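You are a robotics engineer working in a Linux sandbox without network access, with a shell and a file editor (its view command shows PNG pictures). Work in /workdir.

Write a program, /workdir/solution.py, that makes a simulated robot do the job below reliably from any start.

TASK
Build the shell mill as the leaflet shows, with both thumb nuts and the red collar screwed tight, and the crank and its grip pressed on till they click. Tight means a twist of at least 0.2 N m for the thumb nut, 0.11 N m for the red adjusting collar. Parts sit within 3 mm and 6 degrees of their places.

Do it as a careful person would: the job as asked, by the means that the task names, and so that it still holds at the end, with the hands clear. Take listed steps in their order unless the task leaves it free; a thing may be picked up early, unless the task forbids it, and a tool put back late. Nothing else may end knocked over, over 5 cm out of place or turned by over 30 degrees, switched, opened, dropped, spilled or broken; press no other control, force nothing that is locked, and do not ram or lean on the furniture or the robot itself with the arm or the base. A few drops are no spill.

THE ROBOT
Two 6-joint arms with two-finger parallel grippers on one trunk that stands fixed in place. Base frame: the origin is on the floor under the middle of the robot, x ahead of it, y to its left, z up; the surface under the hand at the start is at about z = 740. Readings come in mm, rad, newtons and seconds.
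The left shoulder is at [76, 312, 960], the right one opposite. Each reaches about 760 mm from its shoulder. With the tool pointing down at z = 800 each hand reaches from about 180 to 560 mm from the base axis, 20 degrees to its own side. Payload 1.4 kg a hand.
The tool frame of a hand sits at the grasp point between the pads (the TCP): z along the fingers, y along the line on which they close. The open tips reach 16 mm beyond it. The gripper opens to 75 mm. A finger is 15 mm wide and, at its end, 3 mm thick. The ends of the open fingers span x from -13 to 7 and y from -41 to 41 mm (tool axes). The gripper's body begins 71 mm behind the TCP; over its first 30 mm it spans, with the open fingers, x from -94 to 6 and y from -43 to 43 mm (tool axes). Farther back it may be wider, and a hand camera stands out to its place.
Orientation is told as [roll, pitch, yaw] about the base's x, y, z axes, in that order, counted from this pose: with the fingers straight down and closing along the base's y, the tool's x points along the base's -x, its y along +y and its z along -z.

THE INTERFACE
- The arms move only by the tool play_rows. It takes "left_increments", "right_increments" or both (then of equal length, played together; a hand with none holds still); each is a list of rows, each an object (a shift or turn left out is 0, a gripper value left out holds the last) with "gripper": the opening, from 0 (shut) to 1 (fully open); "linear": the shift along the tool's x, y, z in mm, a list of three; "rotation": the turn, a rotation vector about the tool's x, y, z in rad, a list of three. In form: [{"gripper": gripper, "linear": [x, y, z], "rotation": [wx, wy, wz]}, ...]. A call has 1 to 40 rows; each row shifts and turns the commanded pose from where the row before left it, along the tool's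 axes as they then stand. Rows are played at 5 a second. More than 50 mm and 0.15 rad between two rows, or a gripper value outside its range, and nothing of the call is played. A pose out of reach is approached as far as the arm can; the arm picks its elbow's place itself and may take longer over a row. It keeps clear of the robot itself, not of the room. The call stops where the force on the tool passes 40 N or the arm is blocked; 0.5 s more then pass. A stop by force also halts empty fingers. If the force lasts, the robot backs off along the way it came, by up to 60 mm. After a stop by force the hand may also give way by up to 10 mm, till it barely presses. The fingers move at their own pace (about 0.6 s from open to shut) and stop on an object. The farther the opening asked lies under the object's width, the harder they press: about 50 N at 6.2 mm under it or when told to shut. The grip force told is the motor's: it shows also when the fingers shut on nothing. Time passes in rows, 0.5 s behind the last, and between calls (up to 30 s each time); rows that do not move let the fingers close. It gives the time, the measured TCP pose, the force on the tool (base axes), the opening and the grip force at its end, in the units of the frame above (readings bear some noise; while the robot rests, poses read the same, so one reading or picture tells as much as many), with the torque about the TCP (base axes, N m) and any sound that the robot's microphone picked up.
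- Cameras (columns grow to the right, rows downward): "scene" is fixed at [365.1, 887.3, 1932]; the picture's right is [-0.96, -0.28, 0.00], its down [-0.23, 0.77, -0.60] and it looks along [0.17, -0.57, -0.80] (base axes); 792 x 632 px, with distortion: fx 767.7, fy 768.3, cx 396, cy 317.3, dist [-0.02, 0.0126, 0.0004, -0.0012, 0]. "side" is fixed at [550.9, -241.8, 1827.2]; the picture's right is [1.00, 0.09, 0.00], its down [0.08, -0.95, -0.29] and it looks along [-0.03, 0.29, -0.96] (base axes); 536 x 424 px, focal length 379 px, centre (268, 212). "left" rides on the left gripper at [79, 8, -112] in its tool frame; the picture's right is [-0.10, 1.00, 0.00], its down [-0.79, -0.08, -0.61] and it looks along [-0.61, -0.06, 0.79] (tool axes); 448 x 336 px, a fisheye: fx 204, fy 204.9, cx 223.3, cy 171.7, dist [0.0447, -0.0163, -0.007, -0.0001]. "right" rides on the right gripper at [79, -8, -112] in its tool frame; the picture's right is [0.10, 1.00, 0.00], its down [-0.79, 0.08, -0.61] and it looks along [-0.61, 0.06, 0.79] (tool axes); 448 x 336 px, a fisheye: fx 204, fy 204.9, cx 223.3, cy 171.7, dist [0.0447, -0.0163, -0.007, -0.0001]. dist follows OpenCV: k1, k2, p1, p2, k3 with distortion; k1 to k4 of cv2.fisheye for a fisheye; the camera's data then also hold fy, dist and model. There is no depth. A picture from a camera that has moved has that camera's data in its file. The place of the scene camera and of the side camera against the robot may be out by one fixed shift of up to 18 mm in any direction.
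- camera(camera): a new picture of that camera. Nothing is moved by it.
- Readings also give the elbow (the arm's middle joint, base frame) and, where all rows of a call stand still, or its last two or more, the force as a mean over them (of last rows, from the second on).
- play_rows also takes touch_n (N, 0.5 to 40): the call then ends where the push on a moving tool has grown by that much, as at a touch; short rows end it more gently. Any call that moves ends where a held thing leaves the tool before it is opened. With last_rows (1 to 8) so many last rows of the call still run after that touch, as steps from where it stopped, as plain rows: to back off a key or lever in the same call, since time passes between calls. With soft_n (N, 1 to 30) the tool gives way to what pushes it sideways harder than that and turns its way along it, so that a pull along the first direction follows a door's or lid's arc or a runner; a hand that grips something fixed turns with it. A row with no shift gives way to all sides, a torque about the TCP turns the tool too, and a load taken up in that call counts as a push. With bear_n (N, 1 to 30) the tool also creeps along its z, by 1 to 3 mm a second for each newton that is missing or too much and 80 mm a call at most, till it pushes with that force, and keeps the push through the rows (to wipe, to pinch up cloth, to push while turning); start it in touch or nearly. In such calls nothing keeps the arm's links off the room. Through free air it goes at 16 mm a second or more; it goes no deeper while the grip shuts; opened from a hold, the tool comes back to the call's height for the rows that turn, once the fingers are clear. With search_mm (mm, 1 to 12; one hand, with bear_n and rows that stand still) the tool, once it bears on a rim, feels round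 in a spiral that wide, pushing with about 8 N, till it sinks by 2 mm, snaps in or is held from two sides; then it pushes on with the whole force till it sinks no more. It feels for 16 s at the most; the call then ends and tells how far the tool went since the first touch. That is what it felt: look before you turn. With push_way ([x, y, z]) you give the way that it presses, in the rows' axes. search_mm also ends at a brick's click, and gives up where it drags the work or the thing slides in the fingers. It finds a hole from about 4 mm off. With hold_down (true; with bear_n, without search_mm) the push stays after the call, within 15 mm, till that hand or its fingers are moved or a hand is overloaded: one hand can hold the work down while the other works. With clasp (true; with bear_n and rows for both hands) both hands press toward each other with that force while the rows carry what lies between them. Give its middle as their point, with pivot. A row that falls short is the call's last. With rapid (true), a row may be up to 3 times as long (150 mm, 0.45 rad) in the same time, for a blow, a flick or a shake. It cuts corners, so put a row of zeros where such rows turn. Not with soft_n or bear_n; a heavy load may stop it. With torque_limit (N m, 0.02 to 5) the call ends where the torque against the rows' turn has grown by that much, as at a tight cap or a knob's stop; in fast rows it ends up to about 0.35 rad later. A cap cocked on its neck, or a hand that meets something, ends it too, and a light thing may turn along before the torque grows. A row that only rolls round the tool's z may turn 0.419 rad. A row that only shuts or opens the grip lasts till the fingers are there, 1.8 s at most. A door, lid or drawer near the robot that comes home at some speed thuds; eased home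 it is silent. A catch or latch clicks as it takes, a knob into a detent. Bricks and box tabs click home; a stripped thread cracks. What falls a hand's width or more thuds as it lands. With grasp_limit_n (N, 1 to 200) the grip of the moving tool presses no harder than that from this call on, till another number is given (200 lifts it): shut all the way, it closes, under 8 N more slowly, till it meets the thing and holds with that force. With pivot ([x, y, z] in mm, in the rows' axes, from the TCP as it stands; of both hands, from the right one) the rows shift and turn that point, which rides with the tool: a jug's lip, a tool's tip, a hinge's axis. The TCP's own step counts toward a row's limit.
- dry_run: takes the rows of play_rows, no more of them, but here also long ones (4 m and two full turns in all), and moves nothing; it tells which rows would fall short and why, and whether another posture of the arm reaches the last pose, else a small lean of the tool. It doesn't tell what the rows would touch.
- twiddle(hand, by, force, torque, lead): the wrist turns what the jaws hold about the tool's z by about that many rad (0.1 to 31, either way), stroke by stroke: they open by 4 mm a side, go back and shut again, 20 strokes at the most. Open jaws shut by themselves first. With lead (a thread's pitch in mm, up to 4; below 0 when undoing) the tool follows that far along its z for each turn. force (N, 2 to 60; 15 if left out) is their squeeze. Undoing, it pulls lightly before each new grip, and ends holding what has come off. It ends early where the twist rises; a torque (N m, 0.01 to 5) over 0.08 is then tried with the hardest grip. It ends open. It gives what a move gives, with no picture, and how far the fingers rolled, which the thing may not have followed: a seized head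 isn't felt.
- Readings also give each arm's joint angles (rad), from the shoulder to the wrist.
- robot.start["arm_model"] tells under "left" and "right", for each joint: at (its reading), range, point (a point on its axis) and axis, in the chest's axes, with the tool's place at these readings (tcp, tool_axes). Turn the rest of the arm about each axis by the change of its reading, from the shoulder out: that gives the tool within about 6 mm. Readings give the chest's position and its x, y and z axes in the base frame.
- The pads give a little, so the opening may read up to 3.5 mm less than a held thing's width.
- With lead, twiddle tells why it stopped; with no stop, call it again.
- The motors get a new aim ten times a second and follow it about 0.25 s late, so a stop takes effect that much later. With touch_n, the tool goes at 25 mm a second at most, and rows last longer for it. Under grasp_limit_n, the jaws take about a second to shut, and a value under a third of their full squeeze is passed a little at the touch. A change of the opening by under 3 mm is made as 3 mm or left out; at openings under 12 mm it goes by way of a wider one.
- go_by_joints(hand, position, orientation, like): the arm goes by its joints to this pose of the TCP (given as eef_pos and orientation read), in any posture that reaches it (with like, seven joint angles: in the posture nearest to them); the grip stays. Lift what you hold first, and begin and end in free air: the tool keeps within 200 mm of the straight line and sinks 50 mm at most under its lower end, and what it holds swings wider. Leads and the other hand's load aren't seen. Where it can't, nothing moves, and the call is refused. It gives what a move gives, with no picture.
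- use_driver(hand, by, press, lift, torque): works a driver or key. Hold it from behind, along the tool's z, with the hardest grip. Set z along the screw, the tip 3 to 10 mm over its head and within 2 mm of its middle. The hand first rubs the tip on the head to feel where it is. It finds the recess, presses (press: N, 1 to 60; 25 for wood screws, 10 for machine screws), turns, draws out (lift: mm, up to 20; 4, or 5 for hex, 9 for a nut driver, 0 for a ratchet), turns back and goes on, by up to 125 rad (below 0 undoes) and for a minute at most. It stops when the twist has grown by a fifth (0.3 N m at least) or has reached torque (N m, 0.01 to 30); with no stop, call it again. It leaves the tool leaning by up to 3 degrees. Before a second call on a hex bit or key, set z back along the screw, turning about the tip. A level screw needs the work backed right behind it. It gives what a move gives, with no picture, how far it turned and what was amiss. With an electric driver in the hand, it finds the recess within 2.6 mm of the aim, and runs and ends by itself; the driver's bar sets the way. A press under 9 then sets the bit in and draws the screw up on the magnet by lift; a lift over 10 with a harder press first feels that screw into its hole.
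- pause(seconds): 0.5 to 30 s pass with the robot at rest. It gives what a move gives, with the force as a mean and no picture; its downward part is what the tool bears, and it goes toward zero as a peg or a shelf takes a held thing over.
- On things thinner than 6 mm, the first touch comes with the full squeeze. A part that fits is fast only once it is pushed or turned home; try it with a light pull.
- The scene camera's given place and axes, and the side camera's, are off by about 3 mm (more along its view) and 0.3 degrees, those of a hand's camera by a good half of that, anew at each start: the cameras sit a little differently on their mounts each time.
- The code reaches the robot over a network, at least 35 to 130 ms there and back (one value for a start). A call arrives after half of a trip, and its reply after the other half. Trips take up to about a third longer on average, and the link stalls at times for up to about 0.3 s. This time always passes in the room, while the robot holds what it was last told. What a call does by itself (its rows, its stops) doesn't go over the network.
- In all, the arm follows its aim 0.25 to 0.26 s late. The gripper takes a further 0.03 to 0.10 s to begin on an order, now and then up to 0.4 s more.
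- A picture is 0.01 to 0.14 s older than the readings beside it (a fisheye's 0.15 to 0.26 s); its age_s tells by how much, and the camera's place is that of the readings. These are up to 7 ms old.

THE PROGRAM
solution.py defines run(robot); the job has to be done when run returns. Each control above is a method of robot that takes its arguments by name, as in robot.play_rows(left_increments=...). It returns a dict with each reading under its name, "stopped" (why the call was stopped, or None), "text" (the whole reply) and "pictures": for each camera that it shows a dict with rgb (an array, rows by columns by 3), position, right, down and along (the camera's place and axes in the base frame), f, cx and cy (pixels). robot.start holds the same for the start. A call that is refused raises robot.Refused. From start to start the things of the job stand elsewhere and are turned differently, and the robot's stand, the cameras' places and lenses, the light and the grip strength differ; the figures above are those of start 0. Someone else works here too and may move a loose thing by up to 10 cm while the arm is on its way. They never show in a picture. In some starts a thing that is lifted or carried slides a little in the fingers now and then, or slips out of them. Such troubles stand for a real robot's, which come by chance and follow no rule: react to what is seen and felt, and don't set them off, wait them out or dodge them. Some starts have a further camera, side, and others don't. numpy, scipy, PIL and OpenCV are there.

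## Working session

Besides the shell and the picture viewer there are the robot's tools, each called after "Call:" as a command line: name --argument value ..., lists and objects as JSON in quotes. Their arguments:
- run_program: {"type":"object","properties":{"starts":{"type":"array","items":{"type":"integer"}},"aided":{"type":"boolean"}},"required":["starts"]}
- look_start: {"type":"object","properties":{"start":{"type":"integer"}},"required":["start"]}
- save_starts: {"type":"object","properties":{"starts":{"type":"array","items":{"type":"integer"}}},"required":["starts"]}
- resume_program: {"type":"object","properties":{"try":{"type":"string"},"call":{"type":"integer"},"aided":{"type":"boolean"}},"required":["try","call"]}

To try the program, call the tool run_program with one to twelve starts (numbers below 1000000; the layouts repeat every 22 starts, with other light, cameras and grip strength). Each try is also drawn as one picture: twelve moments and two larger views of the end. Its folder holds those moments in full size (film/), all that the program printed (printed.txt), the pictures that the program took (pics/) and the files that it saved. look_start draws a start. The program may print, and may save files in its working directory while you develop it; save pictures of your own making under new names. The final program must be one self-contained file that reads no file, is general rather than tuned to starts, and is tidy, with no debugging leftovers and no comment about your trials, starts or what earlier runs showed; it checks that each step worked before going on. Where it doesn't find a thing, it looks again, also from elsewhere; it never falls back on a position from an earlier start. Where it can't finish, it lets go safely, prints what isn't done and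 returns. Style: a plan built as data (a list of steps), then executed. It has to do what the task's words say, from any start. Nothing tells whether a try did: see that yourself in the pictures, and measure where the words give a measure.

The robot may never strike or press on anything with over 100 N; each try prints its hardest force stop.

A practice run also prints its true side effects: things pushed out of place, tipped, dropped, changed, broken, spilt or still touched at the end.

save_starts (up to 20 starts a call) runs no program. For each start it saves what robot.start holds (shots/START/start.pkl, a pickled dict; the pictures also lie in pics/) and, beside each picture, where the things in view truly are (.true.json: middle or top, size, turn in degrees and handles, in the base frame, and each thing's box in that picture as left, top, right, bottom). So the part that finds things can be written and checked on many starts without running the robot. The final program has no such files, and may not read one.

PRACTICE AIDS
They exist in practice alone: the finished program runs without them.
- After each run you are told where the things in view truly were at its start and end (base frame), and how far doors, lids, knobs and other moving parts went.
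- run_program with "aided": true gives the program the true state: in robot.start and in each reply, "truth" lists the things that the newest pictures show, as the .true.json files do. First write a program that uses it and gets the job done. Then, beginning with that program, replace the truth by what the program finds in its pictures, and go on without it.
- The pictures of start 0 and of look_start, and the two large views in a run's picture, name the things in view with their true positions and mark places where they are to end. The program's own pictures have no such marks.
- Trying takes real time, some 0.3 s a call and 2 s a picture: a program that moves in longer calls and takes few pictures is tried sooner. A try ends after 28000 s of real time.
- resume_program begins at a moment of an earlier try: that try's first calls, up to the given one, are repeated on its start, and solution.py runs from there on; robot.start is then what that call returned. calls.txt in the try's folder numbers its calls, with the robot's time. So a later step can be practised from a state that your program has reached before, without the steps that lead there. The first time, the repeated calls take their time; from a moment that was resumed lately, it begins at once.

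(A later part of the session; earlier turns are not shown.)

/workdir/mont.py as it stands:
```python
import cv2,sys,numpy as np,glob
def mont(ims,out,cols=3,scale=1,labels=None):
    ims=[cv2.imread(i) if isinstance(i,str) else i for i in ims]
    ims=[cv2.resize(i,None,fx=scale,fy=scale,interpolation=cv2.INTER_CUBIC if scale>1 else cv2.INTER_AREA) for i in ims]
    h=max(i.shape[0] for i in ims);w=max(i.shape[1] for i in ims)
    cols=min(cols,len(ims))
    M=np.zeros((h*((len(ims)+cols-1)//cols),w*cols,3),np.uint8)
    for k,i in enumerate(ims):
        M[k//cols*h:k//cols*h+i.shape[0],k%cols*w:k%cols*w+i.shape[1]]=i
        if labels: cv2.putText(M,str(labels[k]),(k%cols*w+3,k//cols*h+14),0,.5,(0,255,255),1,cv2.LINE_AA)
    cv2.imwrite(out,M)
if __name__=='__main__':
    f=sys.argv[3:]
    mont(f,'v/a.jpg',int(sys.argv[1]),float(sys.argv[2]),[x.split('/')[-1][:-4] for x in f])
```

View /workdir/v/a.jpg

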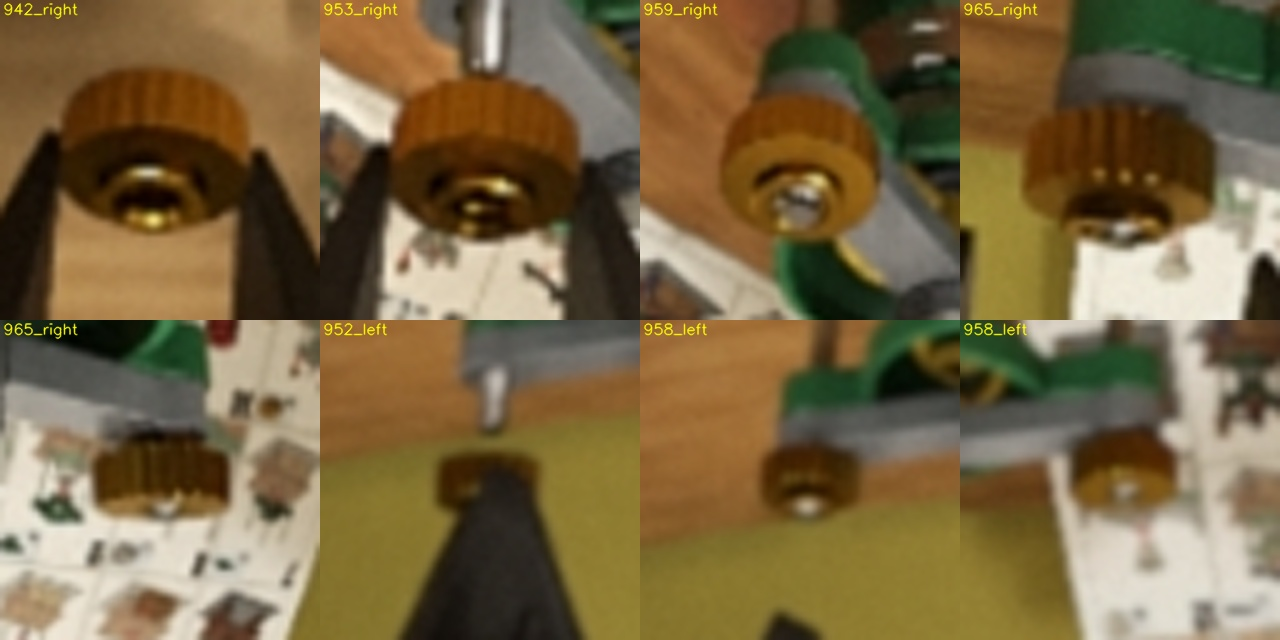

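```bash
cd /workdir && P=runs/040_start1007/pics; python3 mont.py 4 0.8 $P/807_right.png $P/813_left.png $P/814_right.png $P/822_right.png $P/866_left.png $P/867_right.png $P/875_right.png $P/877_right.png $P/882_right.png $P/888_right.png $P/893_right.png $P/899_right.png $P/907_right.png $P/912_right.png $P/915_right.png $P/926_right.png; cat src/find.py
```

```text
# ---------------------------------------------------------------- finding loose parts

# Mean and spread of log(red / green), log(blue / green) and log(green), counted from the board's colour.
PAINTS = {
    "board": ((0.0, 0.0, 0.0), (0.04, 0.045, 0.18)),
    "table": ((0.13, -0.13, -0.28), (0.05, 0.08, 0.18)),
    "wood": ((0.18, -0.2, -0.45), (0.09, 0.11, 0.45)),
    "steel": ((-0.05, 0.12, -0.4), (0.11, 0.18, 0.5)),
    "grey": ((-0.16, 0.31, -0.3), (0.07, 0.09, 0.35)),
    "white": ((-0.16, 0.28, 0.35), (0.08, 0.1, 0.3)),
    "brass": ((0.14, -0.72, -0.45), (0.12, 0.24, 0.5)),
    "yellow": ((-0.01, -0.5, 0.05), (0.06, 0.2, 0.3)),
    "orange": ((0.45, -0.36, -0.35), (0.12, 0.16, 0.4)),
    "red": ((0.8, 0.12, -0.8), (0.2, 0.12, 0.4)),
    "green": ((-0.68, -0.1, -0.7), (0.25, 0.09, 0.45)),
    "blue": ((-0.35, 0.65, -0.8), (0.15, 0.2, 0.4)),
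}
PAINT = {name: index for index, name in enumerate(PAINTS)}
BENCH = np.array([[-276.0, -600.0], [260.0, 560.0]])
GOLDEN_ANGLE = 2.39996
COMPASS = np.array([swung(swung(*np.eye(3)[:2], GOLDEN_ANGLE * k)[0], UP, math.asin(k / 60))[0]
                    for k in np.arange(-59.5, 60)])
EDGE_SAMPLES, PAINT_SAMPLES = 44, 16


def lattice(low, high, step):
    """Points of a level grid, as an array of rows by columns by 3."""
    x, y = np.meshgrid(*(np.arange(a, b + 0.1, step) for a, b in zip(low, high)), indexing="ij")
    return np.stack([x, y, 0 * x], -1)


def sample(image, uv, layer=()):
    column, row = (np.clip(uv[..., k] + 0.5, 0, image.shape[-1 - k] - 1).astype(np.int32) for k in (0, 1))
    return image[(*layer, row, column)]


@cache
def aspects(shape):
    """For each direction of the compass: points on edges, points a little along these, and painted points."""
    points, paints, count = [], [], np.arange(300)
    for direction in COMPASS:
        eye = shape.middle + 300 * direction
        edges, ways = shape.edges(eye, 1.5)
        disc = swung(*np.linalg.svd(direction[None])[2][1:], GOLDEN_ANGLE * count)[0] * np.sqrt(count / 300)[:, None]
        rays = unit(shape.middle + shape.radius * disc - eye)
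        depth, solid = shape.cast(eye, rays)
        hits = np.flatnonzero(np.isfinite(depth))
        hits = hits[np.linspace(0, len(hits) - 1, PAINT_SAMPLES).astype(int)]
        pick = np.linspace(0, len(edges) - 1, EDGE_SAMPLES).astype(int)
        points.append(np.vstack([edges[pick], edges[pick] + ways[pick], eye + rays[hits] * depth[hits, None]]))
        paints.append([PAINT[shape.solids[index].paint] for index in solid[hits]])
    return np.array(points, np.float32), np.array(paints)


@dataclass
class Offer:
    """A pose in which a shape may lie."""
    score: float
    shape: Shape
    place: np.ndarray
    doubts: dict

    def meets(self, other):
        return (self.shape.distance(apply(inverse(self.place) @ other.place, other.shape.skin)) < 3).mean() > 0.05


class Chart:
    """A view with the odds of each paint at each pixel, and the pixels that nothing known covers."""

    def __init__(self, world, view):
        self.view, eye = view, view.pose[:3, 3]
        pixels = lattice((0, 0), np.array(view.rgb.shape[:2]) - 1, 2)[..., 1::-1] + 0.5
        self.rays = view.rays(pixels) @ view.pose[:3, :3].T
        self.open = view.shows(pixels)
        for shape, place in view.hands + [(thing.shape, thing.pose) for thing in world.things]:
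            self.cover(shape, place)
        shades = np.log(cv2.GaussianBlur(view.rgb.astype(np.float32), (0, 0), 0.7) + 12)
        uv = view.project(apply(world.plank.pose, lattice(*BOARD, 20).reshape(-1, 3)))
        uv = uv[sample(self.free, uv)]
        if len(uv):
            shades -= np.median(sample(shades.transpose(2, 0, 1), uv, [slice(None)]), 1)
        tints = shades @ np.array([[1, 0, 0], [-1, -1, 1], [0, 1, 0]], np.float32)
        odds = np.array([np.exp(-0.5 * (((tints - mean) / spread) ** 2).sum(-1)) / spread.prod()
                         for mean, spread in np.float32(list(PAINTS.values()))])
        self.paints = (255 * odds / (odds + 0.5 * (odds[0] + odds[1]) + 4)).astype(np.uint8)
        angle, strength = view.edges
        ground = eye + self.rays * (eye[2] - world.plank.pose[2, 3]) / np.maximum(-self.rays[..., 2:], 1e-3)
        on_table = apply(inverse(world.plank.pose), ground)[..., 0] > BENCH[0, 0]
        strength = np.clip(strength / 20 - 0.3, 0, 1) * self.free * on_table.repeat(2, 0).repeat(2, 1)
        total, *aligned = (cv2.GaussianBlur(strength * part, (0, 0), 5)
                           for part in (1, np.cos(2 * angle), np.sin(2 * angle)))
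        self.busy = total - 0.75 * np.hypot(*aligned)

    def cover(self, shape, place):
        eye = apply(inverse(place), self.view.pose[:3, 3])
        self.open[self.open] = np.isinf(shape.cast(eye, self.rays[self.open] @ place[:3, :3])[0])
        self.free = cv2.erode(self.open.repeat(2, 0).repeat(2, 1).astype(np.uint8), np.ones((5, 5))) > 0


class Finder:
    """Finds loose parts in several views by their paint and their edges."""

    def __init__(self, world, views):
        self.world, self.charts = world, [Chart(world, view) for view in views]
        self.grid = apply(world.plank.pose, lattice(*BENCH, 4))
        self.grid[..., 2] = world.floor(self.grid) + 12
        self.pixels = [view.project(self.grid) for view in views]
        self.nearness = [(300 / norm(self.grid - view.pose[:3, 3])) ** 4 for view in views]
        paper = [PAINT["grey"], PAINT["white"]]
        pale = self.from_above([chart.paints[paper].max(0) / 255 for chart in self.charts], 1e-3)
        pale = cv2.morphologyEx((pale > 0.5).astype(np.uint8), cv2.MORPH_CLOSE, np.ones((5, 9)))
        _, labels, stats, _ = cv2.connectedComponentsWithStats(cv2.morphologyEx(pale, cv2.MORPH_OPEN, np.ones((9, 19))))
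        self.clutter = (labels > 0) & (stats[labels, cv2.CC_STAT_AREA] > 400)

    def leaflet(self):
        """Along the mill's y: how far behind the mill the table is free."""
        x, y = (np.arange(low, high + 0.1, 4) for low, high in BENCH.T)
        behind = np.where(self.clutter & (x[:, None] > BOARD[1, 0]) & (y > -300), x[:, None], x[-1]).min(0)
        return y, cv2.erode(behind[None], np.ones((1, 11)))[0] - 4

    def weights(self):
        return np.array([sample(chart.free, uv) for chart, uv in zip(self.charts, self.pixels)]) * self.nearness

    def from_above(self, images, caution=0.2):
        """One image for each chart, merged into a map of the bench."""
        weights, values = self.weights(), [sample(image, uv) for image, uv in zip(images, self.pixels)]
        return (weights * values).sum(0) / (weights.sum(0) + caution)

    def spots(self, shape, count):
        """Where a shape was last seen and the places that look most like it, each with the charts that show it best."""
        painted = self.from_above([chart.paints[PAINT[shape.solids[0].paint]] / 255 for chart in self.charts])
        uncluttered = 1 - cv2.dilate(self.clutter * 1.0, np.ones((13, 13)))
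        busy = self.from_above([chart.busy for chart in self.charts]) * uncluttered
        heat = cv2.GaussianBlur((painted + 0.03) * busy, (0, 0), shape.radius / 10, borderType=cv2.BORDER_CONSTANT)
        for body in self.world.parts.values():
            if body.shape is shape and body.lost:
                heat.flat[norm((self.grid - body.last_seen)[..., :2]).argmin()] += 1
                count += 1
        for _ in range(count):
            spot = self.grid.reshape(-1, 3)[heat.argmax()]
            near = norm(self.grid - spot) < 0.7 * shape.radius + 16
            heat[near] = 0
            yield spot, [self.charts[index] for index in np.argsort(-self.weights()[:, near].sum(1))[:3]]

    def lay(self, shape, rest, numbers):
        """Poses on the bench for rows of x, y, yaw and a tilt that counts only across a step."""
        places = pose(yawed(numbers[:, 2]) @ rest, numbers[:, :3] * [1, 1, 0]) @ pose(position=-shape.middle)
        skin = shape.skin[::1 + len(shape.skin) // 70]
        points = apply(places, skin)
        heights = self.world.floor(points)
        slope = ((heights.mean(1, keepdims=True) - heights)[..., None] * points).mean(1).round(3) * [1, 1, 0]
        downhill = np.sign(slope) * (abs(slope) == abs(slope).max(1, keepdims=True))
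        rotations = turn(np.cross(UP, downhill) * numbers[:, 3:]) @ places[:, :3, :3]
        places = pose(rotations, numbers[:, :3] * [1, 1, 0]) @ pose(position=-shape.middle)
        points = apply(places, skin)
        return shifted(places, UP * (self.world.floor(points) - points[..., 2]).max(1, keepdims=True))

    @staticmethod
    def score(shape, places, charts, blur):
        """How well the charts back each of these poses."""
        (points, paints), sums, counts = aspects(shape), 0.0, 0.3
        for chart in charts:
            view = chart.view
            aspect = ((apply(inverse(places), [view.pose[:3, 3]])[:, 0] - shape.middle) @ COMPASS.T).argmax(1)
            local = (inverse(view.pose) @ places).astype(np.float32)
            uv = view.pixels(points[aspect] @ local[:, :3, :3].transpose(0, 2, 1) + local[:, None, :3, 3])
            edges, ahead, painted = np.split(uv, [EDGE_SAMPLES, 2 * EDGE_SAMPLES], 1)
            signs = (view.edge_score(edges, (ahead - edges)[..., ::-1] * [1, -1], blur),
                     sample(chart.paints, painted, [paints[aspect]]) / 255)
            free = sample(chart.free, edges), sample(chart.free, painted)
            sums = sums + np.array([(sign * shown).mean(1) for sign, shown in zip(signs, free)])
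            counts = counts + np.array([shown.mean(1) for shown in free])
        edges, paint = sums / counts
        return (edges + 0.02 * blur) * (paint + 0.5)

    def search(self, shape, rest, spot, charts, crowd):
        """The score and the pose of the best fit near a spot, for a shape that lies on one of its sides."""
        random = self.world.random
        numbers = random.normal([*spot[:2], 0, 0.2], [2 + 0.22 * shape.radius] * 2 + [9, 0.35],
                                (int(crowd * (2 + shape.radius / 8)), 4))
        for blur in (5.0, 2.5, 2.5, 2.5, 1.2, 1.2)[int(shape.radius < 25):]:
            places = self.lay(shape, rest, numbers)
            scores = self.score(shape, places, charts, blur)
            best = numbers[np.argsort(-scores)[:crowd // 5]]
            steps = random.normal(size=(crowd, 4)) * [1, 1, 2 / shape.radius, 2 / shape.radius] * blur * 0.6
            numbers = np.vstack([best, best[(random.random(crowd) ** 2 * len(best)).astype(int)] + steps])
        return scores.max(), places[scores.argmax()]

    def offer(self, shape, place, charts):
        outline = apply(place, shape.middle + (shape.skin - shape.middle) * (1 + 3 / shape.radius))
        loose = np.ptp(self.world.floor(outline)) > 1 or abs(place[2, 2]) < 0.9
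        doubts = dict(tilt=5.0, height=1.5) if loose else dict(tilt=0.3, height=0.2)
        place, support = refine([chart.view for chart in charts], shape, place, [self.world.plank, *self.world.things],
                                spreads(yaw=6.0, level=3.0, **doubts))
        score = (self.score(shape, place[None], charts, 1.2)[0] + support) / 2
        on_table = apply(inverse(self.world.plank.pose) @ place, shape.middle)[0] > BENCH[0, 0]
        return Offer(on_table * score * (0.95 + 0.05 * place[2, 2]), shape, place, doubts)

    def offers(self, kind, count, rounds):
        """The best fits of a kind at each of its likeliest spots."""
        tries = [(self.search(kind.shape, rest, spot, charts, 50), rest, spot, charts)
                 for spot, charts in self.spots(kind.shape, count) for rest in kind.rests]
        bar = 0.6 * max(score for (score, _), *_ in tries)
        for (score, place), rest, spot, charts in tries:
            if score > bar:
                yield self.offer(kind.shape, place, charts)
                for _ in range(rounds):
                    yield self.offer(kind.shape, self.search(kind.shape, rest, spot, charts, 120)[1], charts)

    def share_out(self, bodies, count, rounds, least):
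        """Gives each body a site of its own, so that together they fit best."""
        kinds = dict.fromkeys(body.kind for body in bodies)
        offers = [offer for kind in kinds for offer in self.offers(kind, count, rounds)]
        sites, best, scores = [], {}, np.zeros((len(bodies), len(offers) + len(bodies)))
        for offer in sorted(offers, key=lambda offer: -offer.score):
            site = next((index for index, first in enumerate(sites) if first.meets(offer)), len(sites))
            if site == len(sites):
                sites.append(offer)
            for row, body in enumerate(bodies):
                if body.shape is offer.shape:
                    scores[row, site] = best.setdefault((row, site), offer).score
        for row, site in zip(*linear_sum_assignment(-np.maximum(scores, 0.22))):
            body = bodies[row]
            body.score = scores[row, site]
            if body.score > least:
                body.put(best[row, site].place, level=1.5, yaw=120 / body.shape.radius, **best[row, site].doubts)
                for chart in self.charts:
                    chart.cover(body.shape, body.pose)

    def find(self, bodies):
        """Places the large parts first, and among these the clearest first, as each find hides false leads."""
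        for radius, *thoroughness in ((30, 4, 1, 0.46), (0, 5, 1, 0.46), (0, 5, 2, 0.36), (0, 4, 5, 0.22)):
            self.share_out([body for body in bodies if not body.known and body.shape.radius > radius], *thoroughness)
```

View /workdir/v/a.jpg

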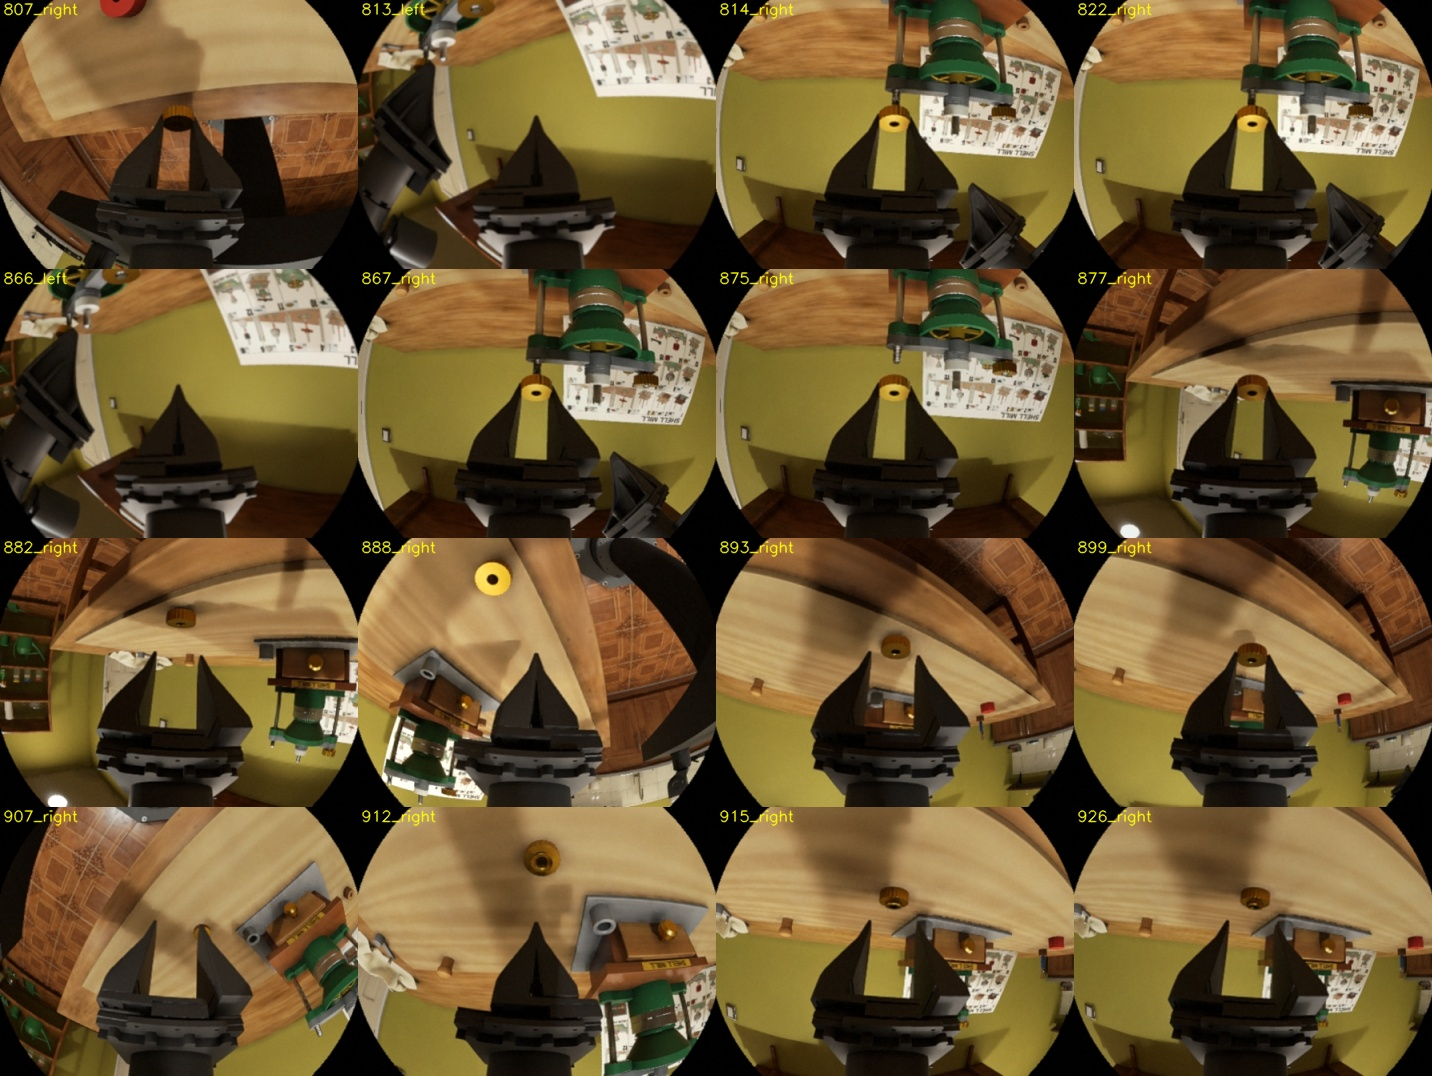

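```bash
cd /workdir && cat dev.py; for f in exp7.py exp8.py exp9.py; do echo "## $f"; cat $f; done; cat off.py; cat mk.sh fin.sh
```

```text
import pickle,builtins,traceback
np.set_printoptions(precision=2,suppress=True,linewidth=200,legacy='1.25')
LOG=open('log.txt','w');NC=[0];PICS=[];NP=[0]
def print(*a,**k): builtins.print(f"[{NC[0]}]",*a,**k,file=LOG,flush=True)
def crop(v,c,half,n=300,pts=()):
    c=np.array(c);o=v.pose[:3,3];a=unit(c-o);r=unit(np.cross(a,UP)) if abs(a[2])<.97 else unit(np.cross(a,[1,0,0]));d=np.cross(a,r)
    g=np.linspace(-half,half,n);P=c+g[None,:,None]*r+g[:,None,None]*d
    uv=v.project(P).astype('f');im=cv2.remap(v.rgb,uv[...,0],uv[...,1],cv2.INTER_CUBIC)[...,::-1].copy()
    for P in pts:
        Q=(P-o)/((P-o)@a)[:,None]*np.linalg.norm(c-o)
        for u in (np.c_[Q@r,Q@d]/half+1)/2*(n-1):
            if abs(u).max()<5000: cv2.circle(im,tuple(int(x*8) for x in u),4,(255,255,0),-1,cv2.LINE_AA,3)
    return im
class Rb:
    def __init__(s,r): s.r=r;s.start=r.start;s.Refused=r.Refused
    def __getattr__(s,n):
        def f(**k):
            o=getattr(s.r,n)(**k);NC[0]+=1
            if o.get('stopped'): print('STOPPED',o['stopped'])
            for l in o['text'].split('\n'):
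                if n!='camera' and l and not l.startswith(('t:','left_','right_','chest ','left joints allow','right joints allow','stop')): print('TEXT',l)
            return o
        return f
FOCUS=[None];TRACE=[];REC=[]
_snap=World.snap
def flush(w):
    while PICS:
        v,n,mot=PICS.pop(0)
        if v.name in SIDE and np.allclose(mot,w.arms[v.name].motors): v.pose=w.cameras[v.name].camera
        REC.append(dict(call=n,name=v.name,pose=v.pose,things={b.name:b.pose for b in w.things},focus=FOCUS[0],tools={h:(a.tool,a.gap) for h,a in w.arms.items()}))
def snap(w,name):
    v=_snap(w,name);PICS.append((v,NC[0],w.arms[name].motors.copy() if name in SIDE else 0));return v
World.snap=snap
WW=[None];_play=Arm.play
def play(a,*x,**k): flush(WW[0]);return _play(a,*x,**k)
Arm.play=play
def hp(t): return f"h{math.atan2(-t[0,1],t[1,1])/DEGREE:.0f} p{math.atan2(-t[2,0],-t[2,2])/DEGREE:.0f}"
_fm=Router.first_move
def fm(s,*a,**k):
    t=time.process_time();m=_fm(s,*a,**k);print('  move',m.arm.name,m.bite.point,'from',apply(inverse(s.world.mill.pose),s.body.middle).round(),hp(s.body.pose@m.grasp),'to',(inverse(s.world.mill.pose)@m.place)[:3,3].round(),hp(m.place@m.grasp),'short',m.short,'cpu %.1f'%(time.process_time()-t));return m
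Router.first_move=fm
def checkpoint(w,tag):
    flush(w);nm=lambda b:b and b.name
    S=dict(call=NC[0],cov=w.belief.cov,world={k:v for k,v in vars(w).items() if k not in('robot','belief','arms','cameras','mill','plank','parts','sockets')},
      bodies=[{k:(nm(v) if k=='holder' else v) for k,v in vars(b).items() if k not in('belief','kind','shape')} for b in w.belief.members if isinstance(b,Body)],
      arms={h:{k:(nm(v) if k=='held' else (v.values,v.belief.cov,v.anchor.local) if k=='lag' else v) for k,v in vars(a).items() if k not in('robot','world','belief','lens','fingers','error','reply','bite')} for h,a in w.arms.items()},cams=list(w.cameras),pics=PIC0[0])
    pickle.dump(S,open(f'ck_{tag.replace(" ","_")}.pkl','wb'));print('CHECKPOINT',tag,'t',max(a.reply['t'] for a in w.arms.values()),'cpu %.0f'%time.process_time())
PIC0=[None]
def begin(robot,cls,names,ck=None):
    rb=Rb(robot)
    if ck:
        S=pickle.load(open(ck,'rb'));rb.start={**robot.start,'pictures':S['pics']};NC[0]=S['call']
        if 'left_eef_pos' not in rb.start: rb.start={**rb.pause(seconds=.5),'pictures':S['pics']}
    PIC0[0]={k:{**p,'rgb':np.zeros(p['rgb'].shape[:2]+(0,),'u1')} for k,p in rb.start['pictures'].items()}
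    w=WW[0]=cls(rb,names)
    if ck:
        w.belief.cov=S['cov'];vars(w).update(S['world'])
        for b,d in zip([b for b in w.belief.members if isinstance(b,Body)],S['bodies']): vars(b).update(d);b.holder=d['holder'] and {**w.arms,'base':w.mill}[d['holder']]
        if not w.sockets.known:
            w.belief.cov=block_diag(w.belief.cov,np.zeros((6,6)));w.sockets.put(w.mill.pose)
        for b in w.parts.values():
            if vars(b).pop('fitted',0) and not b.holder: b.hand_to(w.mill)
        for h,a in w.arms.items():
            d=dict(S['arms'][h]);a.values[:]=d.pop('values');L=d.pop('lag')
            if 'aim' in d: L=(L[0],block_diag(L[1],np.zeros((6,6))),d.pop('aim'))
            a.lag.values,a.lag.belief.cov,a.lag.anchor.local=L;vars(a).update(d);a.held=d['held'] and w.parts[d['held']];a.refresh()
    return w
def finish():
    flush(WW[0]);pickle.dump(REC,open('rec.pkl','wb'));pickle.dump(TRACE,open('trace.pkl','wb'))
## exp7.py
def run(robot):
    out=open('log.txt','w')
    for hand in ('left',):
        T0=read_pose(robot.start,hand)
        for h,p in ((-170,0),(-90,0),(0,0),(-60,50),(-90,80)):
          for z in (755,810,880,950):
            res=[]
            for y in (-60,0,40,80,120,160,220):
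                A=pose(attitude(-1.0,0.3),(360,y,z+30))
                B=pose(attitude(h*DEGREE,p*DEGREE),(350,y,z))
                rows=[];cur=T0
                for g in [A,B]+[shifted(B,np.array([-5.*k,0,0])) for k in range(1,39)]:
                    s=inverse(cur)@g;cur=g;rows.append({'linear':s[:3,3].tolist(),'rotation':turn_vector(s).tolist()})
                r=robot.dry_run(**{hand+'_increments':rows})
                print(h,p,z,y,r['text'].replace('\n',' | '),file=out,flush=True)
## exp8.py
NAMES=[k for k in KINDS if k!='nut']+['left nut','right nut']
class Cap(Exception): pass
def trouble_log(w): pass
def pg(self,arm,gate,seat,back):
    body=arm.held
    if body.name!='drawer': return _pg(self,arm,gate,seat,back)
    for runup in (0,1):
      for dz in (-2,0,2):
        for dy in (-3,-1.5,0,1.5,3):
            off=self.mill.pose[:3,:3]@[0,dy,dz]
            g=lambda d: shifted(self.gate_pose(gate,seat),off+back*d)
            self.steer(arm,g(16),free=False)
            if not runup:
                self.steer(arm,g(5),pace=3.0)
            if not runup or dy==0: self.observe(arm)
            m0=(body.pose-self.gate_pose(gate,seat))[:3,3]
            self.steer(arm,g(-8),pace=2.0+runup,free=False)
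            m1=(body.pose-self.gate_pose(gate,seat))[:3,3]
            print('TRY',runup,dy,dz,m0.round(1),m1.round(1),'OK' if m1[0]>4.5 else '--',arm.reply[arm.name+'_wrist_force'],arm.reply[arm.name+'_wrist_torque'])
    self.steer(arm,g(16),free=False)
    raise Cap()
_pg=Fitter.pass_gate;Fitter.pass_gate=pg
def run(robot):
    w=begin(robot,Fitter,NAMES,CK)
    try:
        if CK or persevere(w,w.prepare,lambda:None):
            s=PLAN[0];FOCUS[0]=s.part
            persevere(w,lambda:w.perform(s),lambda:w.recover(s))
    except Exception: print('CRASH',traceback.format_exc()[-300:])
    finish()
## exp9.py
def run(robot):
    def show(r): print(r['right_eef_pos'],r['right_orientation'],r['right_wrist_force'],r['right_wrist_torque'],r['right_joint angles'],r.get('stopped'))
    r=robot.pause(seconds=.5);show(r)
    d=read_pose(r,'right')[:3,:3].T@[0,0,-1.5]
    for k in range(8):
        r=robot.play_rows(right_increments=[{'linear':d.tolist()}]);show(r)
        if r['stopped']: break
    robot.camera(camera='scene');robot.camera(camera='right')
from dv import *
import builtins
_d=open('dev.py').read().replace("LOG=open('log.txt','w')","LOG=sys.stdout")
exec(compile(_d,'dev.py','exec'))
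class Fake:
    Refused=Exception
    start=pickle.load(open('shots/0/start.pkl','rb'))
def rundir(r): return f'runs/{r}' if os.path.isdir(f'runs/{r}') else sorted(glob.glob(f'runs/{r}*'))[-1]
def world(r,tag,cls=None):
    S=pickle.load(open(f'{rundir(r)}/ck_{tag}.pkl','rb'));names=[b['name'] for b in S['bodies']];names=[n for n in names[names.index('board')+1:] if n!='sockets']
    return begin(Fake(),cls or Fitter,names,f'{rundir(r)}/ck_{tag}.pkl')
#!/bin/sh
# mk.sh [dev file]: build solution.py
cd /workdir; : > solution.py
for m in head kin geo parts cam belief arm sight find plan job fit run; do [ -f src/$m.py ] && cat src/$m.py >> solution.py; done
for f in "$@"; do cat $f >> solution.py; done
python3 -c "compile(open('solution.py').read(),'s','exec')"
#!/bin/sh
# final build
cd /workdir; ./mk.sh; python3 - <<'P'
import re
s=''.join(l for l in open('solution.py') if not l.rstrip().endswith('#DEV'))
s=re.sub(r'\n+(# -{20})',r'\n\n\n\1',s).rstrip()+'\n'
open('solution.py','w').write(s);compile(s,'s','exec');print(len(s.splitlines()),'lines')
P
```

```bash
cd /workdir && cat src/sight.py; sed -n 1,147p src/parts.py
```

```text
# ---------------------------------------------------------------- matching shapes to pictures

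SUPPORTED = 0.25  # the least share of a shape's edges that a picture has to show
WORK_AREA = np.array([520.0, 0.0, 740.0])  # the middle of the stretch of table that is searched for the mill
UNSEEN_LEAFLET = ([-160.0, -120.0], [260.0, 115.0])  # how far back (y, x) the hands go till the leaflet is found


class Sight:
    """The edges of a placed shape that a view shows."""

    def __init__(self, view, shape, place, blockers=(), spacing=2.5):
        self.view, self.middle, eye = view, apply(place, shape.middle), view.pose[:3, 3]
        self.range = norm(self.middle - eye)
        self.scale = self.range / view.focal[0]
        points, ways = shape.edges(apply(inverse(place), eye), spacing * self.scale)
        points, ways = apply(place, points), ways @ place[:3, :3].T
        uv, slopes = view.slopes(points)
        keep = np.flatnonzero(view.shows(uv))
        keep = keep[unhidden(eye, points[keep], blockers)]
        self.points, self.uv, self.slopes = points[keep], uv[keep], slopes[keep]
        self.normals = unit(np.einsum("nij,nj->ni", self.slopes, ways[keep])[:, ::-1] * [1, -1])

    @cached_property
    def flow(self):
        """How each pixel moves with a turn and a shift of the shape (n x 2 x 6)."""
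        return np.concatenate([np.cross((self.points - self.middle)[:, None], self.slopes), self.slopes], 2)

    @cached_property
    def floor(self):
        """The covariance of what no number of edge points can settle: errors of shape, light and lens."""
        size = max(norm(self.uv.std(0)), 1.0)
        depth = unit(self.middle - self.view.pose[:3, 3]) * 0.3 * self.range / size
        return block_diag(np.eye(3) * (0.25 / size) ** 2,
                          np.eye(3) * (0.08 + 0.15 * self.scale) ** 2 + np.outer(depth, depth))

    def gather(self, move, reach):
        """Finds the picture's edges near where the shape's lie after a move."""
        self.rows = np.einsum("ni,nij->nj", self.normals, self.flow)
        offsets, self.strengths = self.view.edge_marks(self.uv + self.flow @ move, self.normals, reach)
        self.offsets = offsets + (self.rows @ move)[:, None]

    def weigh(self, move, blur):
        """What the edges near a move tell about the move, in information form."""
        odds = self.strengths * np.exp(-0.5 * ((self.offsets - (self.rows @ move)[:, None]) / blur) ** 2)
        total = odds.sum(1)
        self.support = np.minimum(total, 1).mean()
        weighted = self.rows.T * total / (total + 0.3) / (0.3 + blur) ** 2
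        weight, pull = weighted @ self.rows, weighted @ (dot(odds, self.offsets) / (total + 1e-9))
        damping = np.linalg.inv(np.eye(6) + weight @ self.floor)
        return damping @ weight, damping @ pull


def support_by(sights):
    return sum(sight.support * len(sight.uv) for sight in sights) / max(sum(len(sight.uv) for sight in sights), 1)


def unhidden(eye, points, blockers):
    """Which points the eye sees past the blockers, given as (shape, pose)."""
    seen, reach, rays = np.ones(len(points), bool), norm(points - eye), unit(points - eye)
    if len(points) and len(blockers):
        middles = np.array([place[:3, :3] @ shape.middle + place[:3, 3] for shape, place in blockers]) - eye
        radii = np.array([shape.radius for shape, _ in blockers])
        along = rays @ middles.T
        nearest = np.clip(along, 0, reach[:, None])
        near = dot(middles, middles) - nearest * (2 * along - nearest) < radii ** 2
        for index in np.flatnonzero(near.any(0)):
            (shape, place), tested = blockers[index], np.flatnonzero(near[:, index] & seen)
            depth = shape.cast((eye - place[:3, 3]) @ place[:3, :3], rays[tested] @ place[:3, :3])[0]
            seen[tested] = depth > reach[tested] - 1.5
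    return seen


def refine(views, shape, place, things, doubt):
    """Fits a shape's pose to views whose cameras are taken as right; gives the pose and its support."""
    blockers, cov, support = [(thing.shape, thing.pose) for thing in things], np.diag(doubt ** 2), 0.0
    for blurs in ((1.8, 1.4, 1.1), (1.1, 0.8, 0.7, 0.7)):
        sights = [sight for view in views if len((sight := Sight(view, shape, place, blockers + view.hands)).uv) > 7]
        if not sights:
            break
        move = np.zeros(6)
        for sight in sights:
            sight.gather(move, 4.0)
        for blur in blurs:
            weight, pull = (sum(terms) for terms in zip(*(sight.weigh(move, blur) for sight in sights)))
            move = cov @ np.linalg.solve(np.eye(6) + weight @ cov, pull)
        place = shifted(turned(place, move[:3], sights[0].middle), move[3:])
        support = support_by(sights)
    return place, support


def root_of(cov):
    values, vectors = np.linalg.eigh(cov)
    return vectors * np.sqrt(np.maximum(values, 0))


def anneal(score, sway, blurs, random, crowd=500):
    """The best standard-normal numbers by a score; one unit of each moves the pixels by its sway."""
    draws = random.normal(size=(crowd * (6 if sway.max() > 8 else 2), len(sway))) * 1.3
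    draws[0] = 0
    for blur in blurs:
        best = draws[np.argsort(0.003 * dot(draws, draws) - score(draws.astype(np.float32), blur))[:30]]
        steps = random.normal(size=(crowd, len(sway))) / np.sqrt(4 + 2 * (sway / blur) ** 2)
        draws = np.vstack([best, best[(random.random(crowd) ** 2 * 30).astype(int)] + steps])
    return best[0]


class FixedCamera(Body):
    """A camera in the room; like an arm, it tells its pose and how that follows from the errors."""

    def __init__(self, belief, name, picture):
        super().__init__(belief, name, None, View(name, picture).told)
        self.doubt(tilt=0.5, yaw=0.5, level=12.0, height=12.0)

    @property
    def camera(self):
        return self.pose

    def motion(self, point, lens=True):
        return super().motion(point)


class World:
    """The arms, the cameras and the things on the bench, kept up to date from pictures."""

    def __init__(self, robot, names):
        self.robot, self.belief, self.random = robot, Belief(), np.random.default_rng(0)
        self.arms = {hand: Arm(self, hand) for hand in SIDE}
        self.cameras = {name: self.arms.get(name) or FixedCamera(self.belief, name, picture)
                        for name, picture in robot.start["pictures"].items()}
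        self.mill, self.plank = Body(self.belief, "base", MILL), Body(self.belief, "board", PLANK)
        self.parts = {name: Body(self.belief, name, KINDS[name.split()[-1]]) for name in names}
        self.sockets = Body(self.belief, "sockets", SOCKETS)
        self.leaflet, self.setbacks = UNSEEN_LEAFLET, 0

    @property
    def things(self):
        return [body for body in (self.mill, self.sockets, *self.parts.values()) if body.known]

    def surfaces(self, skip):
        """Points all over the known things, leaving out some."""
        return np.vstack([apply(body.pose, body.shape.skin) for body in self.things if body not in skip])

    def named(self, name):
        return {"base": self.mill, "sockets": self.sockets, **self.parts}[name]

    def other(self, arm):
        return next(each for each in self.arms.values() if each is not arm)

    def whims(self, count):
        """Random costs that grow with each setback, so that a new attempt goes another way."""
        return self.random.normal(size=count) * 0.5 * min(self.setbacks, 4) if self.setbacks else 0.0

    def floor(self, points, rim=0.0):
        """The height of the table, the board or the mill's foot plate under points, or within a rim of them."""
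        def over(body, low, high):
            flat = apply(inverse(body.pose), points)[..., :2]
            return np.all((flat > low - rim) & (flat < high + rim), -1)

        table = self.plank.pose[2, 3] - BOARD_THICKNESS
        return table + BOARD_THICKNESS * over(self.plank, *BOARD) + PLATE_THICKNESS * over(self.mill, *PLATE)

    def open_air(self, points):
        """How far points lie over the bench and short of the leaflet."""
        x, y, z = np.moveaxis(apply(inverse(self.plank.pose), points), -1, 0)
        floor = self.floor(points, rim=0.0 if self.setbacks else 2.5)
        return np.minimum(points[..., 2] - floor, np.interp(y, *self.leaflet) + LEAFLET_LEAN * z - x)

    def hands(self):
        return [each for arm in self.arms.values() for each in arm.hand_at(arm.tool)]

    def sight(self, view, body):
        view.pose = self.cameras[view.name].camera
        others = [(thing.shape, thing.pose) for thing in (self.plank, *self.things) if thing is not body]
        return Sight(view, body.shape, body.pose, others + self.hands())

    def snap(self, name):
        time.sleep(0.3)
        view = View(name, self.robot.camera(camera=name)["pictures"][name])
        if name in self.arms:
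            self.arms[name].moved([self.arms[name].motors_at(view.told @ inverse(self.arms[name].mount))])
        view.pose, view.hands = self.cameras[name].camera, self.hands()
        return view

    def lock(self, views, bodies):
        """Fits bodies and cameras to the newest views together; gives how well the pictures support each body."""
        belief, change = self.belief, np.zeros(len(self.belief.cov))
        for breadth in (1.0, 0.35, 0.12, 0.0):
            owners = {sight: body for view in views for body in bodies if len((sight := self.sight(view, body)).uv) > 7}
            if not owners:
                belief.nudge(-change)
                return dict.fromkeys(bodies, 0.0)
            link = np.vstack([body.motion(sight.middle) - self.cameras[sight.view.name].motion(sight.middle, lens=True)
                              for sight, body in owners.items()])
            cov = link @ belief.cov @ link.T
            move, travel = self.rough_move(list(owners), root_of(cov) * breadth)
            if travel < 3.0:
                break
            step = belief.cov @ link.T @ np.linalg.solve(cov + 1e-9 * np.diag(np.diag(cov) + 1e-6), move)
            belief.nudge(step)
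            change += step
        belief.nudge(-change)
        made = link @ change
        for sight, own in zip(owners, move.reshape(-1, 6)):
            sight.gather(own, 4.0)
        for blur in (1.5, 1.1, 0.8, 0.6, 0.6):
            weights, pulls = zip(*(sight.weigh(own, blur) for sight, own in zip(owners, move.reshape(-1, 6))))
            trusted = np.repeat([sight.support > SUPPORTED for sight in owners], 6)
            weight = block_diag(*weights) * trusted
            pull = np.concatenate(pulls) * trusted + weight @ made
            move = cov @ np.linalg.solve(np.eye(len(cov)) + weight @ cov, pull) - made
        belief.fuse(link, weight, pull)
        for view in views:
            view.pose = self.cameras[view.name].camera
        return {body: support_by([sight for sight in owners if owners[sight] is body]) for body in bodies}

    def rough_move(self, sights, root):
        """Searches the moves that the doubts allow; gives the best one and how many pixels it spans."""
        stride = 1 + sum(len(sight.uv) for sight in sights) // 300
        marks = [(sight.view, sight.uv[::stride], sight.normals[::stride], sight.flow[::stride] @ own)
                 for sight, own in zip(sights, np.split(root, len(sights)))]
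        across = np.vstack([np.einsum("ni,nij->nj", normals, flow) for _, _, normals, flow in marks])
        _, sway, ways = np.linalg.svd(across / math.sqrt(len(across)), full_matrices=False)
        if sway[0] < 0.8:
            return np.zeros(len(root)), 0.0
        sway, ways = sway[sway > 0.3][:7], ways[sway > 0.3][:7]
        marks = [(view, np.float32(uv), normals, np.float32(flow @ ways.T).reshape(-1, len(sway)).T)
                 for view, uv, normals, flow in marks]

        def score(draws, blur):
            return sum(view.edge_score(uv + (draws @ flow).reshape(len(draws), -1, 2), normals, blur).sum(1)
                       for view, uv, normals, flow in marks) / len(across)

        best = anneal(score, sway, [b for b in np.repeat(BLURS, 2) if b < 1.6 * sway[0]], self.random)
        return root @ (best @ ways), norm(best * sway)

    def in_view(self, view, body):
        middle = apply(inverse(view.pose), body.middle)
        size = body.shape.radius / norm(middle) * view.focal[0]
        return size > 8 and view.shows(view.pixels(middle), -size / 2)

    def look(self, name, skip=()):
        """Takes a picture and places the camera by the things that are known to stand still."""
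        view = self.snap(name)
        marks = [body for body in self.things if not body.holder and body not in skip and self.in_view(view, body)]
        view.supports = self.lock([view], [self.plank] + marks)
        return view

    def find_mill(self, view):
        """Searches a view for the mill's base on its board; gives how well it fits and its pose."""
        best = pose(position=WORK_AREA + UP * BOARD_THICKNESS)
        for span, step, yaws, blur in ((220, 5.0, range(-12, 13, 6), 5.0), (25, 2.0, range(-4, 5), 2.5),
                                       (5, 0.5, np.arange(-1, 1.1, 0.25), 2.5)):
            line = np.arange(-span, span + 0.1, step)
            shifts, found = np.array(list(itertools.product(line, line, [0.0]))), []
            for yaw in yaws:
                place = best @ pose(yawed(yaw * DEGREE))
                scores = 0.0
                for kind, worth in ((MILL, 1.0), (PLANK, 0.3)):
                    sight = Sight(view, kind.shape, place, spacing=10.0)
                    if len(sight.uv):
                        uv = view.project(sight.points + shifts[:, None])
                        scores = scores + worth * (view.edge_score(uv, sight.normals, blur) * view.shows(uv)).mean(1)
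                found.append((np.max(scores), shifted(place, shifts[np.argmax(scores)])))
            fit, best = max(found, key=lambda each: each[0])
        return fit, best


# ---------------------------------------------------------------- the kit
# A part's frame has its origin in the middle of its underside and its long axis along y.
# The mill's frame lies on its axis, on the board's top; the board's frame is where the mill's is at first.

BOARD = np.array([[-235.0, -441.0], [85.0, 441.0]])
PLATE = np.array([[-89.0, -90.0], [65.0, 90.0]])
BOARD_THICKNESS, PLATE_THICKNESS = 9.0, 7.0
STUD_Y, STUD_TOP = 58.0, 188.0
LEAFLET_LEAN = 0.42
CUP = (-73.0, -74.0)
HOLDERS = {"spindle": (25.0, 145.0, 0.0), "brush": (-15.0, 370.0, 0.0)}


def tube(paint, inner, outer, bottom, top, at=(0.0, 0.0, 0.0)):
    return Lathe(paint, [(inner, bottom), (outer, bottom), (outer, top), (inner, top)], at)


def ears(paint, root, bottom, top):
    """Two arms with the lugs that go over the studs."""
    return [solid for s in (-1, 1) for solid in (block(paint, (-8, 8), (s * root, s * 52), (bottom, top)),
                                                 tube(paint, 4.5, 10.5, bottom, top, (0, s * STUD_Y, 0)))]


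@dataclass
class Bite:
    """Where the jaws may take a part: a point between them, the width there, and the headings that fit.

    graze is how far the finger tips may ride up on the part as they shut."""
    point: tuple
    width: float
    headings: tuple = tuple(range(0, 360, 10))
    cost: float = 0.0
    depth: float = 5.5
    graze: float = 0.0

    def tools(self, heading, pitch):
        """Tool poses in the part's frame, with the finger tips a depth beyond the point."""
        anchor = np.stack([3.2 * abs(np.sin(2 * pitch)), 0 * pitch, 0 * pitch + 16 - self.depth], -1)
        return pose(attitude(heading, pitch), self.point) @ pose(position=-anchor)


@dataclass(eq=False)
class Kind:
    """A kind of part: its solids, how often it repeats in a turn (0 if round), its mass in kg and its bites."""
    solids: list
    repeats: int
    mass: float = 0.0
    bites: list = field(default_factory=list)
    step: float = 1.5

    @cached_property
    def shape(self):
        return Shape(self.solids, self.step)

    @cached_property
    def likenesses(self):
        """The turns that leave the part as it is."""
        count = self.repeats or 36
        return pose(yawed(2 * math.pi * np.arange(count) / count))

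    @cached_property
    def rests(self):
        """The attitudes in which the part lies still on a level top, the upright one first."""
        planes, centre = ConvexHull(self.shape.skin).equations, self.shape.skin.mean(0)
        depths = planes[:, :3] @ centre + planes[:, 3]
        feet = centre - depths[:, None] * planes[:, :3]
        steady = (feet @ planes[:, :3].T + planes[:, 3]).max(1) < 1e-3
        downs = [-UP]
        for down in planes[steady, :3][np.argsort(-depths[steady])]:
            if (self.likenesses[:, :3, :3] @ down @ np.transpose(downs)).max() < (0.9 if self.repeats else 0.8):
                downs.append(down)
        return [turn([0, math.acos(np.clip(-z, -1, 1)), 0]) @ yawed(-math.atan2(y + 0.0, x + 0.0) * (self.repeats > 0))
                for x, y, z in downs]


MILL = Kind([
    block("grey", *PLATE.T, (0, PLATE_THICKNESS)), block("brown", (-54, 54), (-74, 74), (56, 68)),
    *[block("brown", (-49.5, 50), (s * 44, s * 62), (7, 56)) for s in (-1, 1)],
    *[Lathe("steel", [(0, 68), (4, 68), (4, STUD_TOP - 4), (2, STUD_TOP), (0, STUD_TOP)], (0, s * STUD_Y, 0))
      for s in (-1, 1)],
    tube("grey", 6.5, 11, 7, 29, (*CUP, 0)), tube("dark", 0, 24, 68, 68.2), tube("grey", 8, 12, 68, 68.4)], 1)
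SOCKETS = Kind([tube("brown", 4.5, 12, 0, 16, HOLDERS["spindle"]),
                tube("brown", 6.5, 14.5, 0, 20, HOLDERS["brush"])], 1)
PLANK = Kind([block("board", *BOARD.T, (-BOARD_THICKNESS, 0))], 1, step=12.0)

KINDS = {
    "drawer": Kind([
        block("wood", (-39, -31), (-50, 50), (0, 45)), block("wood", (-31, 59), (-42, 42), (0, 4)),
        *[block("wood", (-31, 59), (s * 37, s * 42), (0, 38)) for s in (-1, 1)],
        block("wood", (54, 59), (-42, 42), (0, 38)),
        Lathe("brass", [(0, 0), (4, 0), (4, 12), (11, 12), (11, 18), (8, 20), (0, 20)], (-39, 0, 24),
              turn([0, -math.pi / 2, 0]))], 1, 0.1,
        [Bite((-54, 0, 24), 22, (0,), depth=10), *[Bite((5, s * 39.5, 27), 5, (0, 180), 1.0) for s in (-1, 1)],
         *[Bite((-35, s * 26, 35), 8, (90, 270), 2.0) for s in (-1, 1)], Bite((56.5, 0, 26), 5, (90, 270), 2.0)]),
    "foot": Kind([Lathe("brass", [(0, 0), (6.5, 0), (7.7, 1.2), (7.7, 10), (11, 10), (11, 20), (6, 20), (4.3, 18),
                                  (4.3, 3), (0, 3)])], 0, 0.04, [Bite((0, 0, 16.3), 22)]),
    "spindle": Kind([Lathe("steel", [(0, 0), (2.5, 0), (4, 2), (4, 17), (8, 17), (8, 20), (4, 20), (4, 143), (2, 146),
                                     (0, 146)])], 0, 0.065,
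                    [Bite((0, 0, 82), 8, depth=12), Bite((0, 0, 72), 8, cost=2.0, depth=3.5),
                     Bite((0, 0, 131), 8, cost=1.5, depth=10)]),
    "sweeper": Kind([tube("orange", 4.3, 9, 0, 12),
                     *[block("orange", (-1.4, 1.4), (s * 8, s * 22), (0, 8)) for s in (-1, 1)]], 2, 0.005,
                    [Bite((0, 0, 8.7), 18), Bite((0, 0, 8.5), 44, (0, 180), 1.0),
                     *[Bite(yawed(h * DEGREE) @ (0, s * 6, 4), 30, (h, h + 180), 6.0, depth=3.5, graze=5)
                       for h in (-20, 20) for s in (-1, 1)]]),
    "cone": Kind([Lathe("steel", [(4.3, 0), (18, 0), (18, 7), (11, 24), (4.3, 24)])], 0, 0.125,
                 [Bite((0, 0, 8.3), 36)]),
    "worm": Kind([Lathe("grey", [(4.3, 0), (9, 0), (9, 2), (11.3, 4), (11.3, 20), (9, 22), (9, 24), (4.3, 24)])],
                 0, 0.05, [Bite((0, 0, 11), 23)]),
    "housing": Kind([tube("green", 25, 30, 0, 32), *ears("green", 27, 0, 12)], 2, 0.24, [Bite((0, 0, 21), 60)]),
    "ring": Kind([Lathe("steel", [(20, 0), (23.4, 0), (24.6, 6), (29, 6), (29, 26), (18, 26), (15, 20)])], 0, 0.26,
                 [Bite((0, 0, 17.5), 58)]),
    "hopper": Kind([Lathe("green", [(18, 0), (24, 0), (24.2, 3), (41, 31), (41, 40), (38, 40), (38, 32), (18, 3)]),
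                    *ears("green", 39, 29, 40)], 2, 0.08,
                   [*[Bite((0, s * STUD_Y, 32), 21) for s in (-1, 1)],
                    *[Bite((0, s * 53.2, 39.5), 30.5, (0, 180), 1.5) for s in (-1, 1)]]),
    "guard": Kind([tube("yellow", 4.4, 8, 0, 14), tube("yellow", 25, 28, 0, 3),
                   *[block("yellow", (-1.2, 1.2), (7, 26), (0, 3), k * math.pi / 3) for k in range(6)]], 6, 0.01,
                  [Bite((0, 0, 11.5), 16)]),
    "bridge": Kind([Lathe("grey", [(8, 0), (12.5, 0), (12.5, 10), (12, 10), (12, 20), (8, 20)]),
                    *ears("grey", 9, 0, 10)], 2, 0.16, [Bite((0, 0, 18.5), 24)]),
    "top": Kind([Lathe("white", [(4.3, 0), (7.5, 0), (7.5, 14), (12, 14), (12, 23), (4.3, 23)])], 0, 0.01,
                [Bite((0, 0, 19.7), 24)]),
    "nut": Kind([Lathe("brass", [(4.3, 0), (8.5, 0), (8.5, 4), (13.8, 4), (13.8, 14), (4.3, 14)])], 0, 0.045,
                [Bite((0, 0, 9.5), 27.6)]),
    "collar": Kind([Lathe("red", [(12.5, 0), (19, 0), (19, 22), (4.7, 22), (4.7, 19), (12.5, 19)])], 0, 0.02,
                   [Bite((0, 0, 12), 38)]),
    "crank": Kind([Lathe("grey", [(4.2, 0), (11, 0), (11, 16), (9.5, 18), (0, 18), (0, 12), (4.2, 12)]),
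                   block("grey", (-7, 7), (-82, -9), (0.4, 5.5)),
                   Lathe("steel", [(0, 5.5), (4, 5.5), (4, 20), (2.5, 22), (0, 22)], (0, -73.5, 0))], 1, 0.1,
                  [Bite((0, 0, 13.8), 22)]),
    "grip": Kind([Lathe("wood", [(4.2, 0), (10, 0), (10.5, 15), (13.7, 22), (13, 30), (5, 34), (0, 34), (0, 17),
                                 (4.2, 17)])], 0, 0.01, [Bite((0, 0, 23), 27.4)]),
    "brush": Kind([tube("blue", 0, 6, 0, 58), Lathe("steel", [(0, 58), (6.4, 58), (6.4, 70), (9, 90), (0, 90)])],
                  0, 0.02, [Bite((0, 0, 40), 12, depth=10), Bite((0, 0, 35), 12, cost=2.0, depth=4)]),
}

# The hand, in the tool's frame; a finger's inner face lies in y = 0.
FINGER_SECTIONS = [[(x, y, z) for x in (back, 7) for y in (inner, outer)] for z, back, inner, outer in (
    (16, -7, 0, 1.2), (-12, -26, 0.3, 6), (-42, -55, 2, 18.5), (-58, -94, 0, 24), (-71, -94, 0, 24))]
FINGER = Kind([Hull("dark", a + b) for a, b in zip(FINGER_SECTIONS, FINGER_SECTIONS[1:])], 1)
FINGER_RIM = np.vstack([*np.linspace(FINGER_SECTIONS[0], FINGER_SECTIONS[1], 5), *FINGER_SECTIONS[2:]])
FINGER_BOUNDS = np.array(list(itertools.product((-94, -60, -26, 7), (-1, 1), (-71, -42, -13, 16))), float)
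PALM = Kind([block("dark", (-94, 7), (-50, 50), (-100, -55)), tube("dark", 0, 32, -200, -100, (-CRANKED, 0, 0))],
            1, step=8.0)
```

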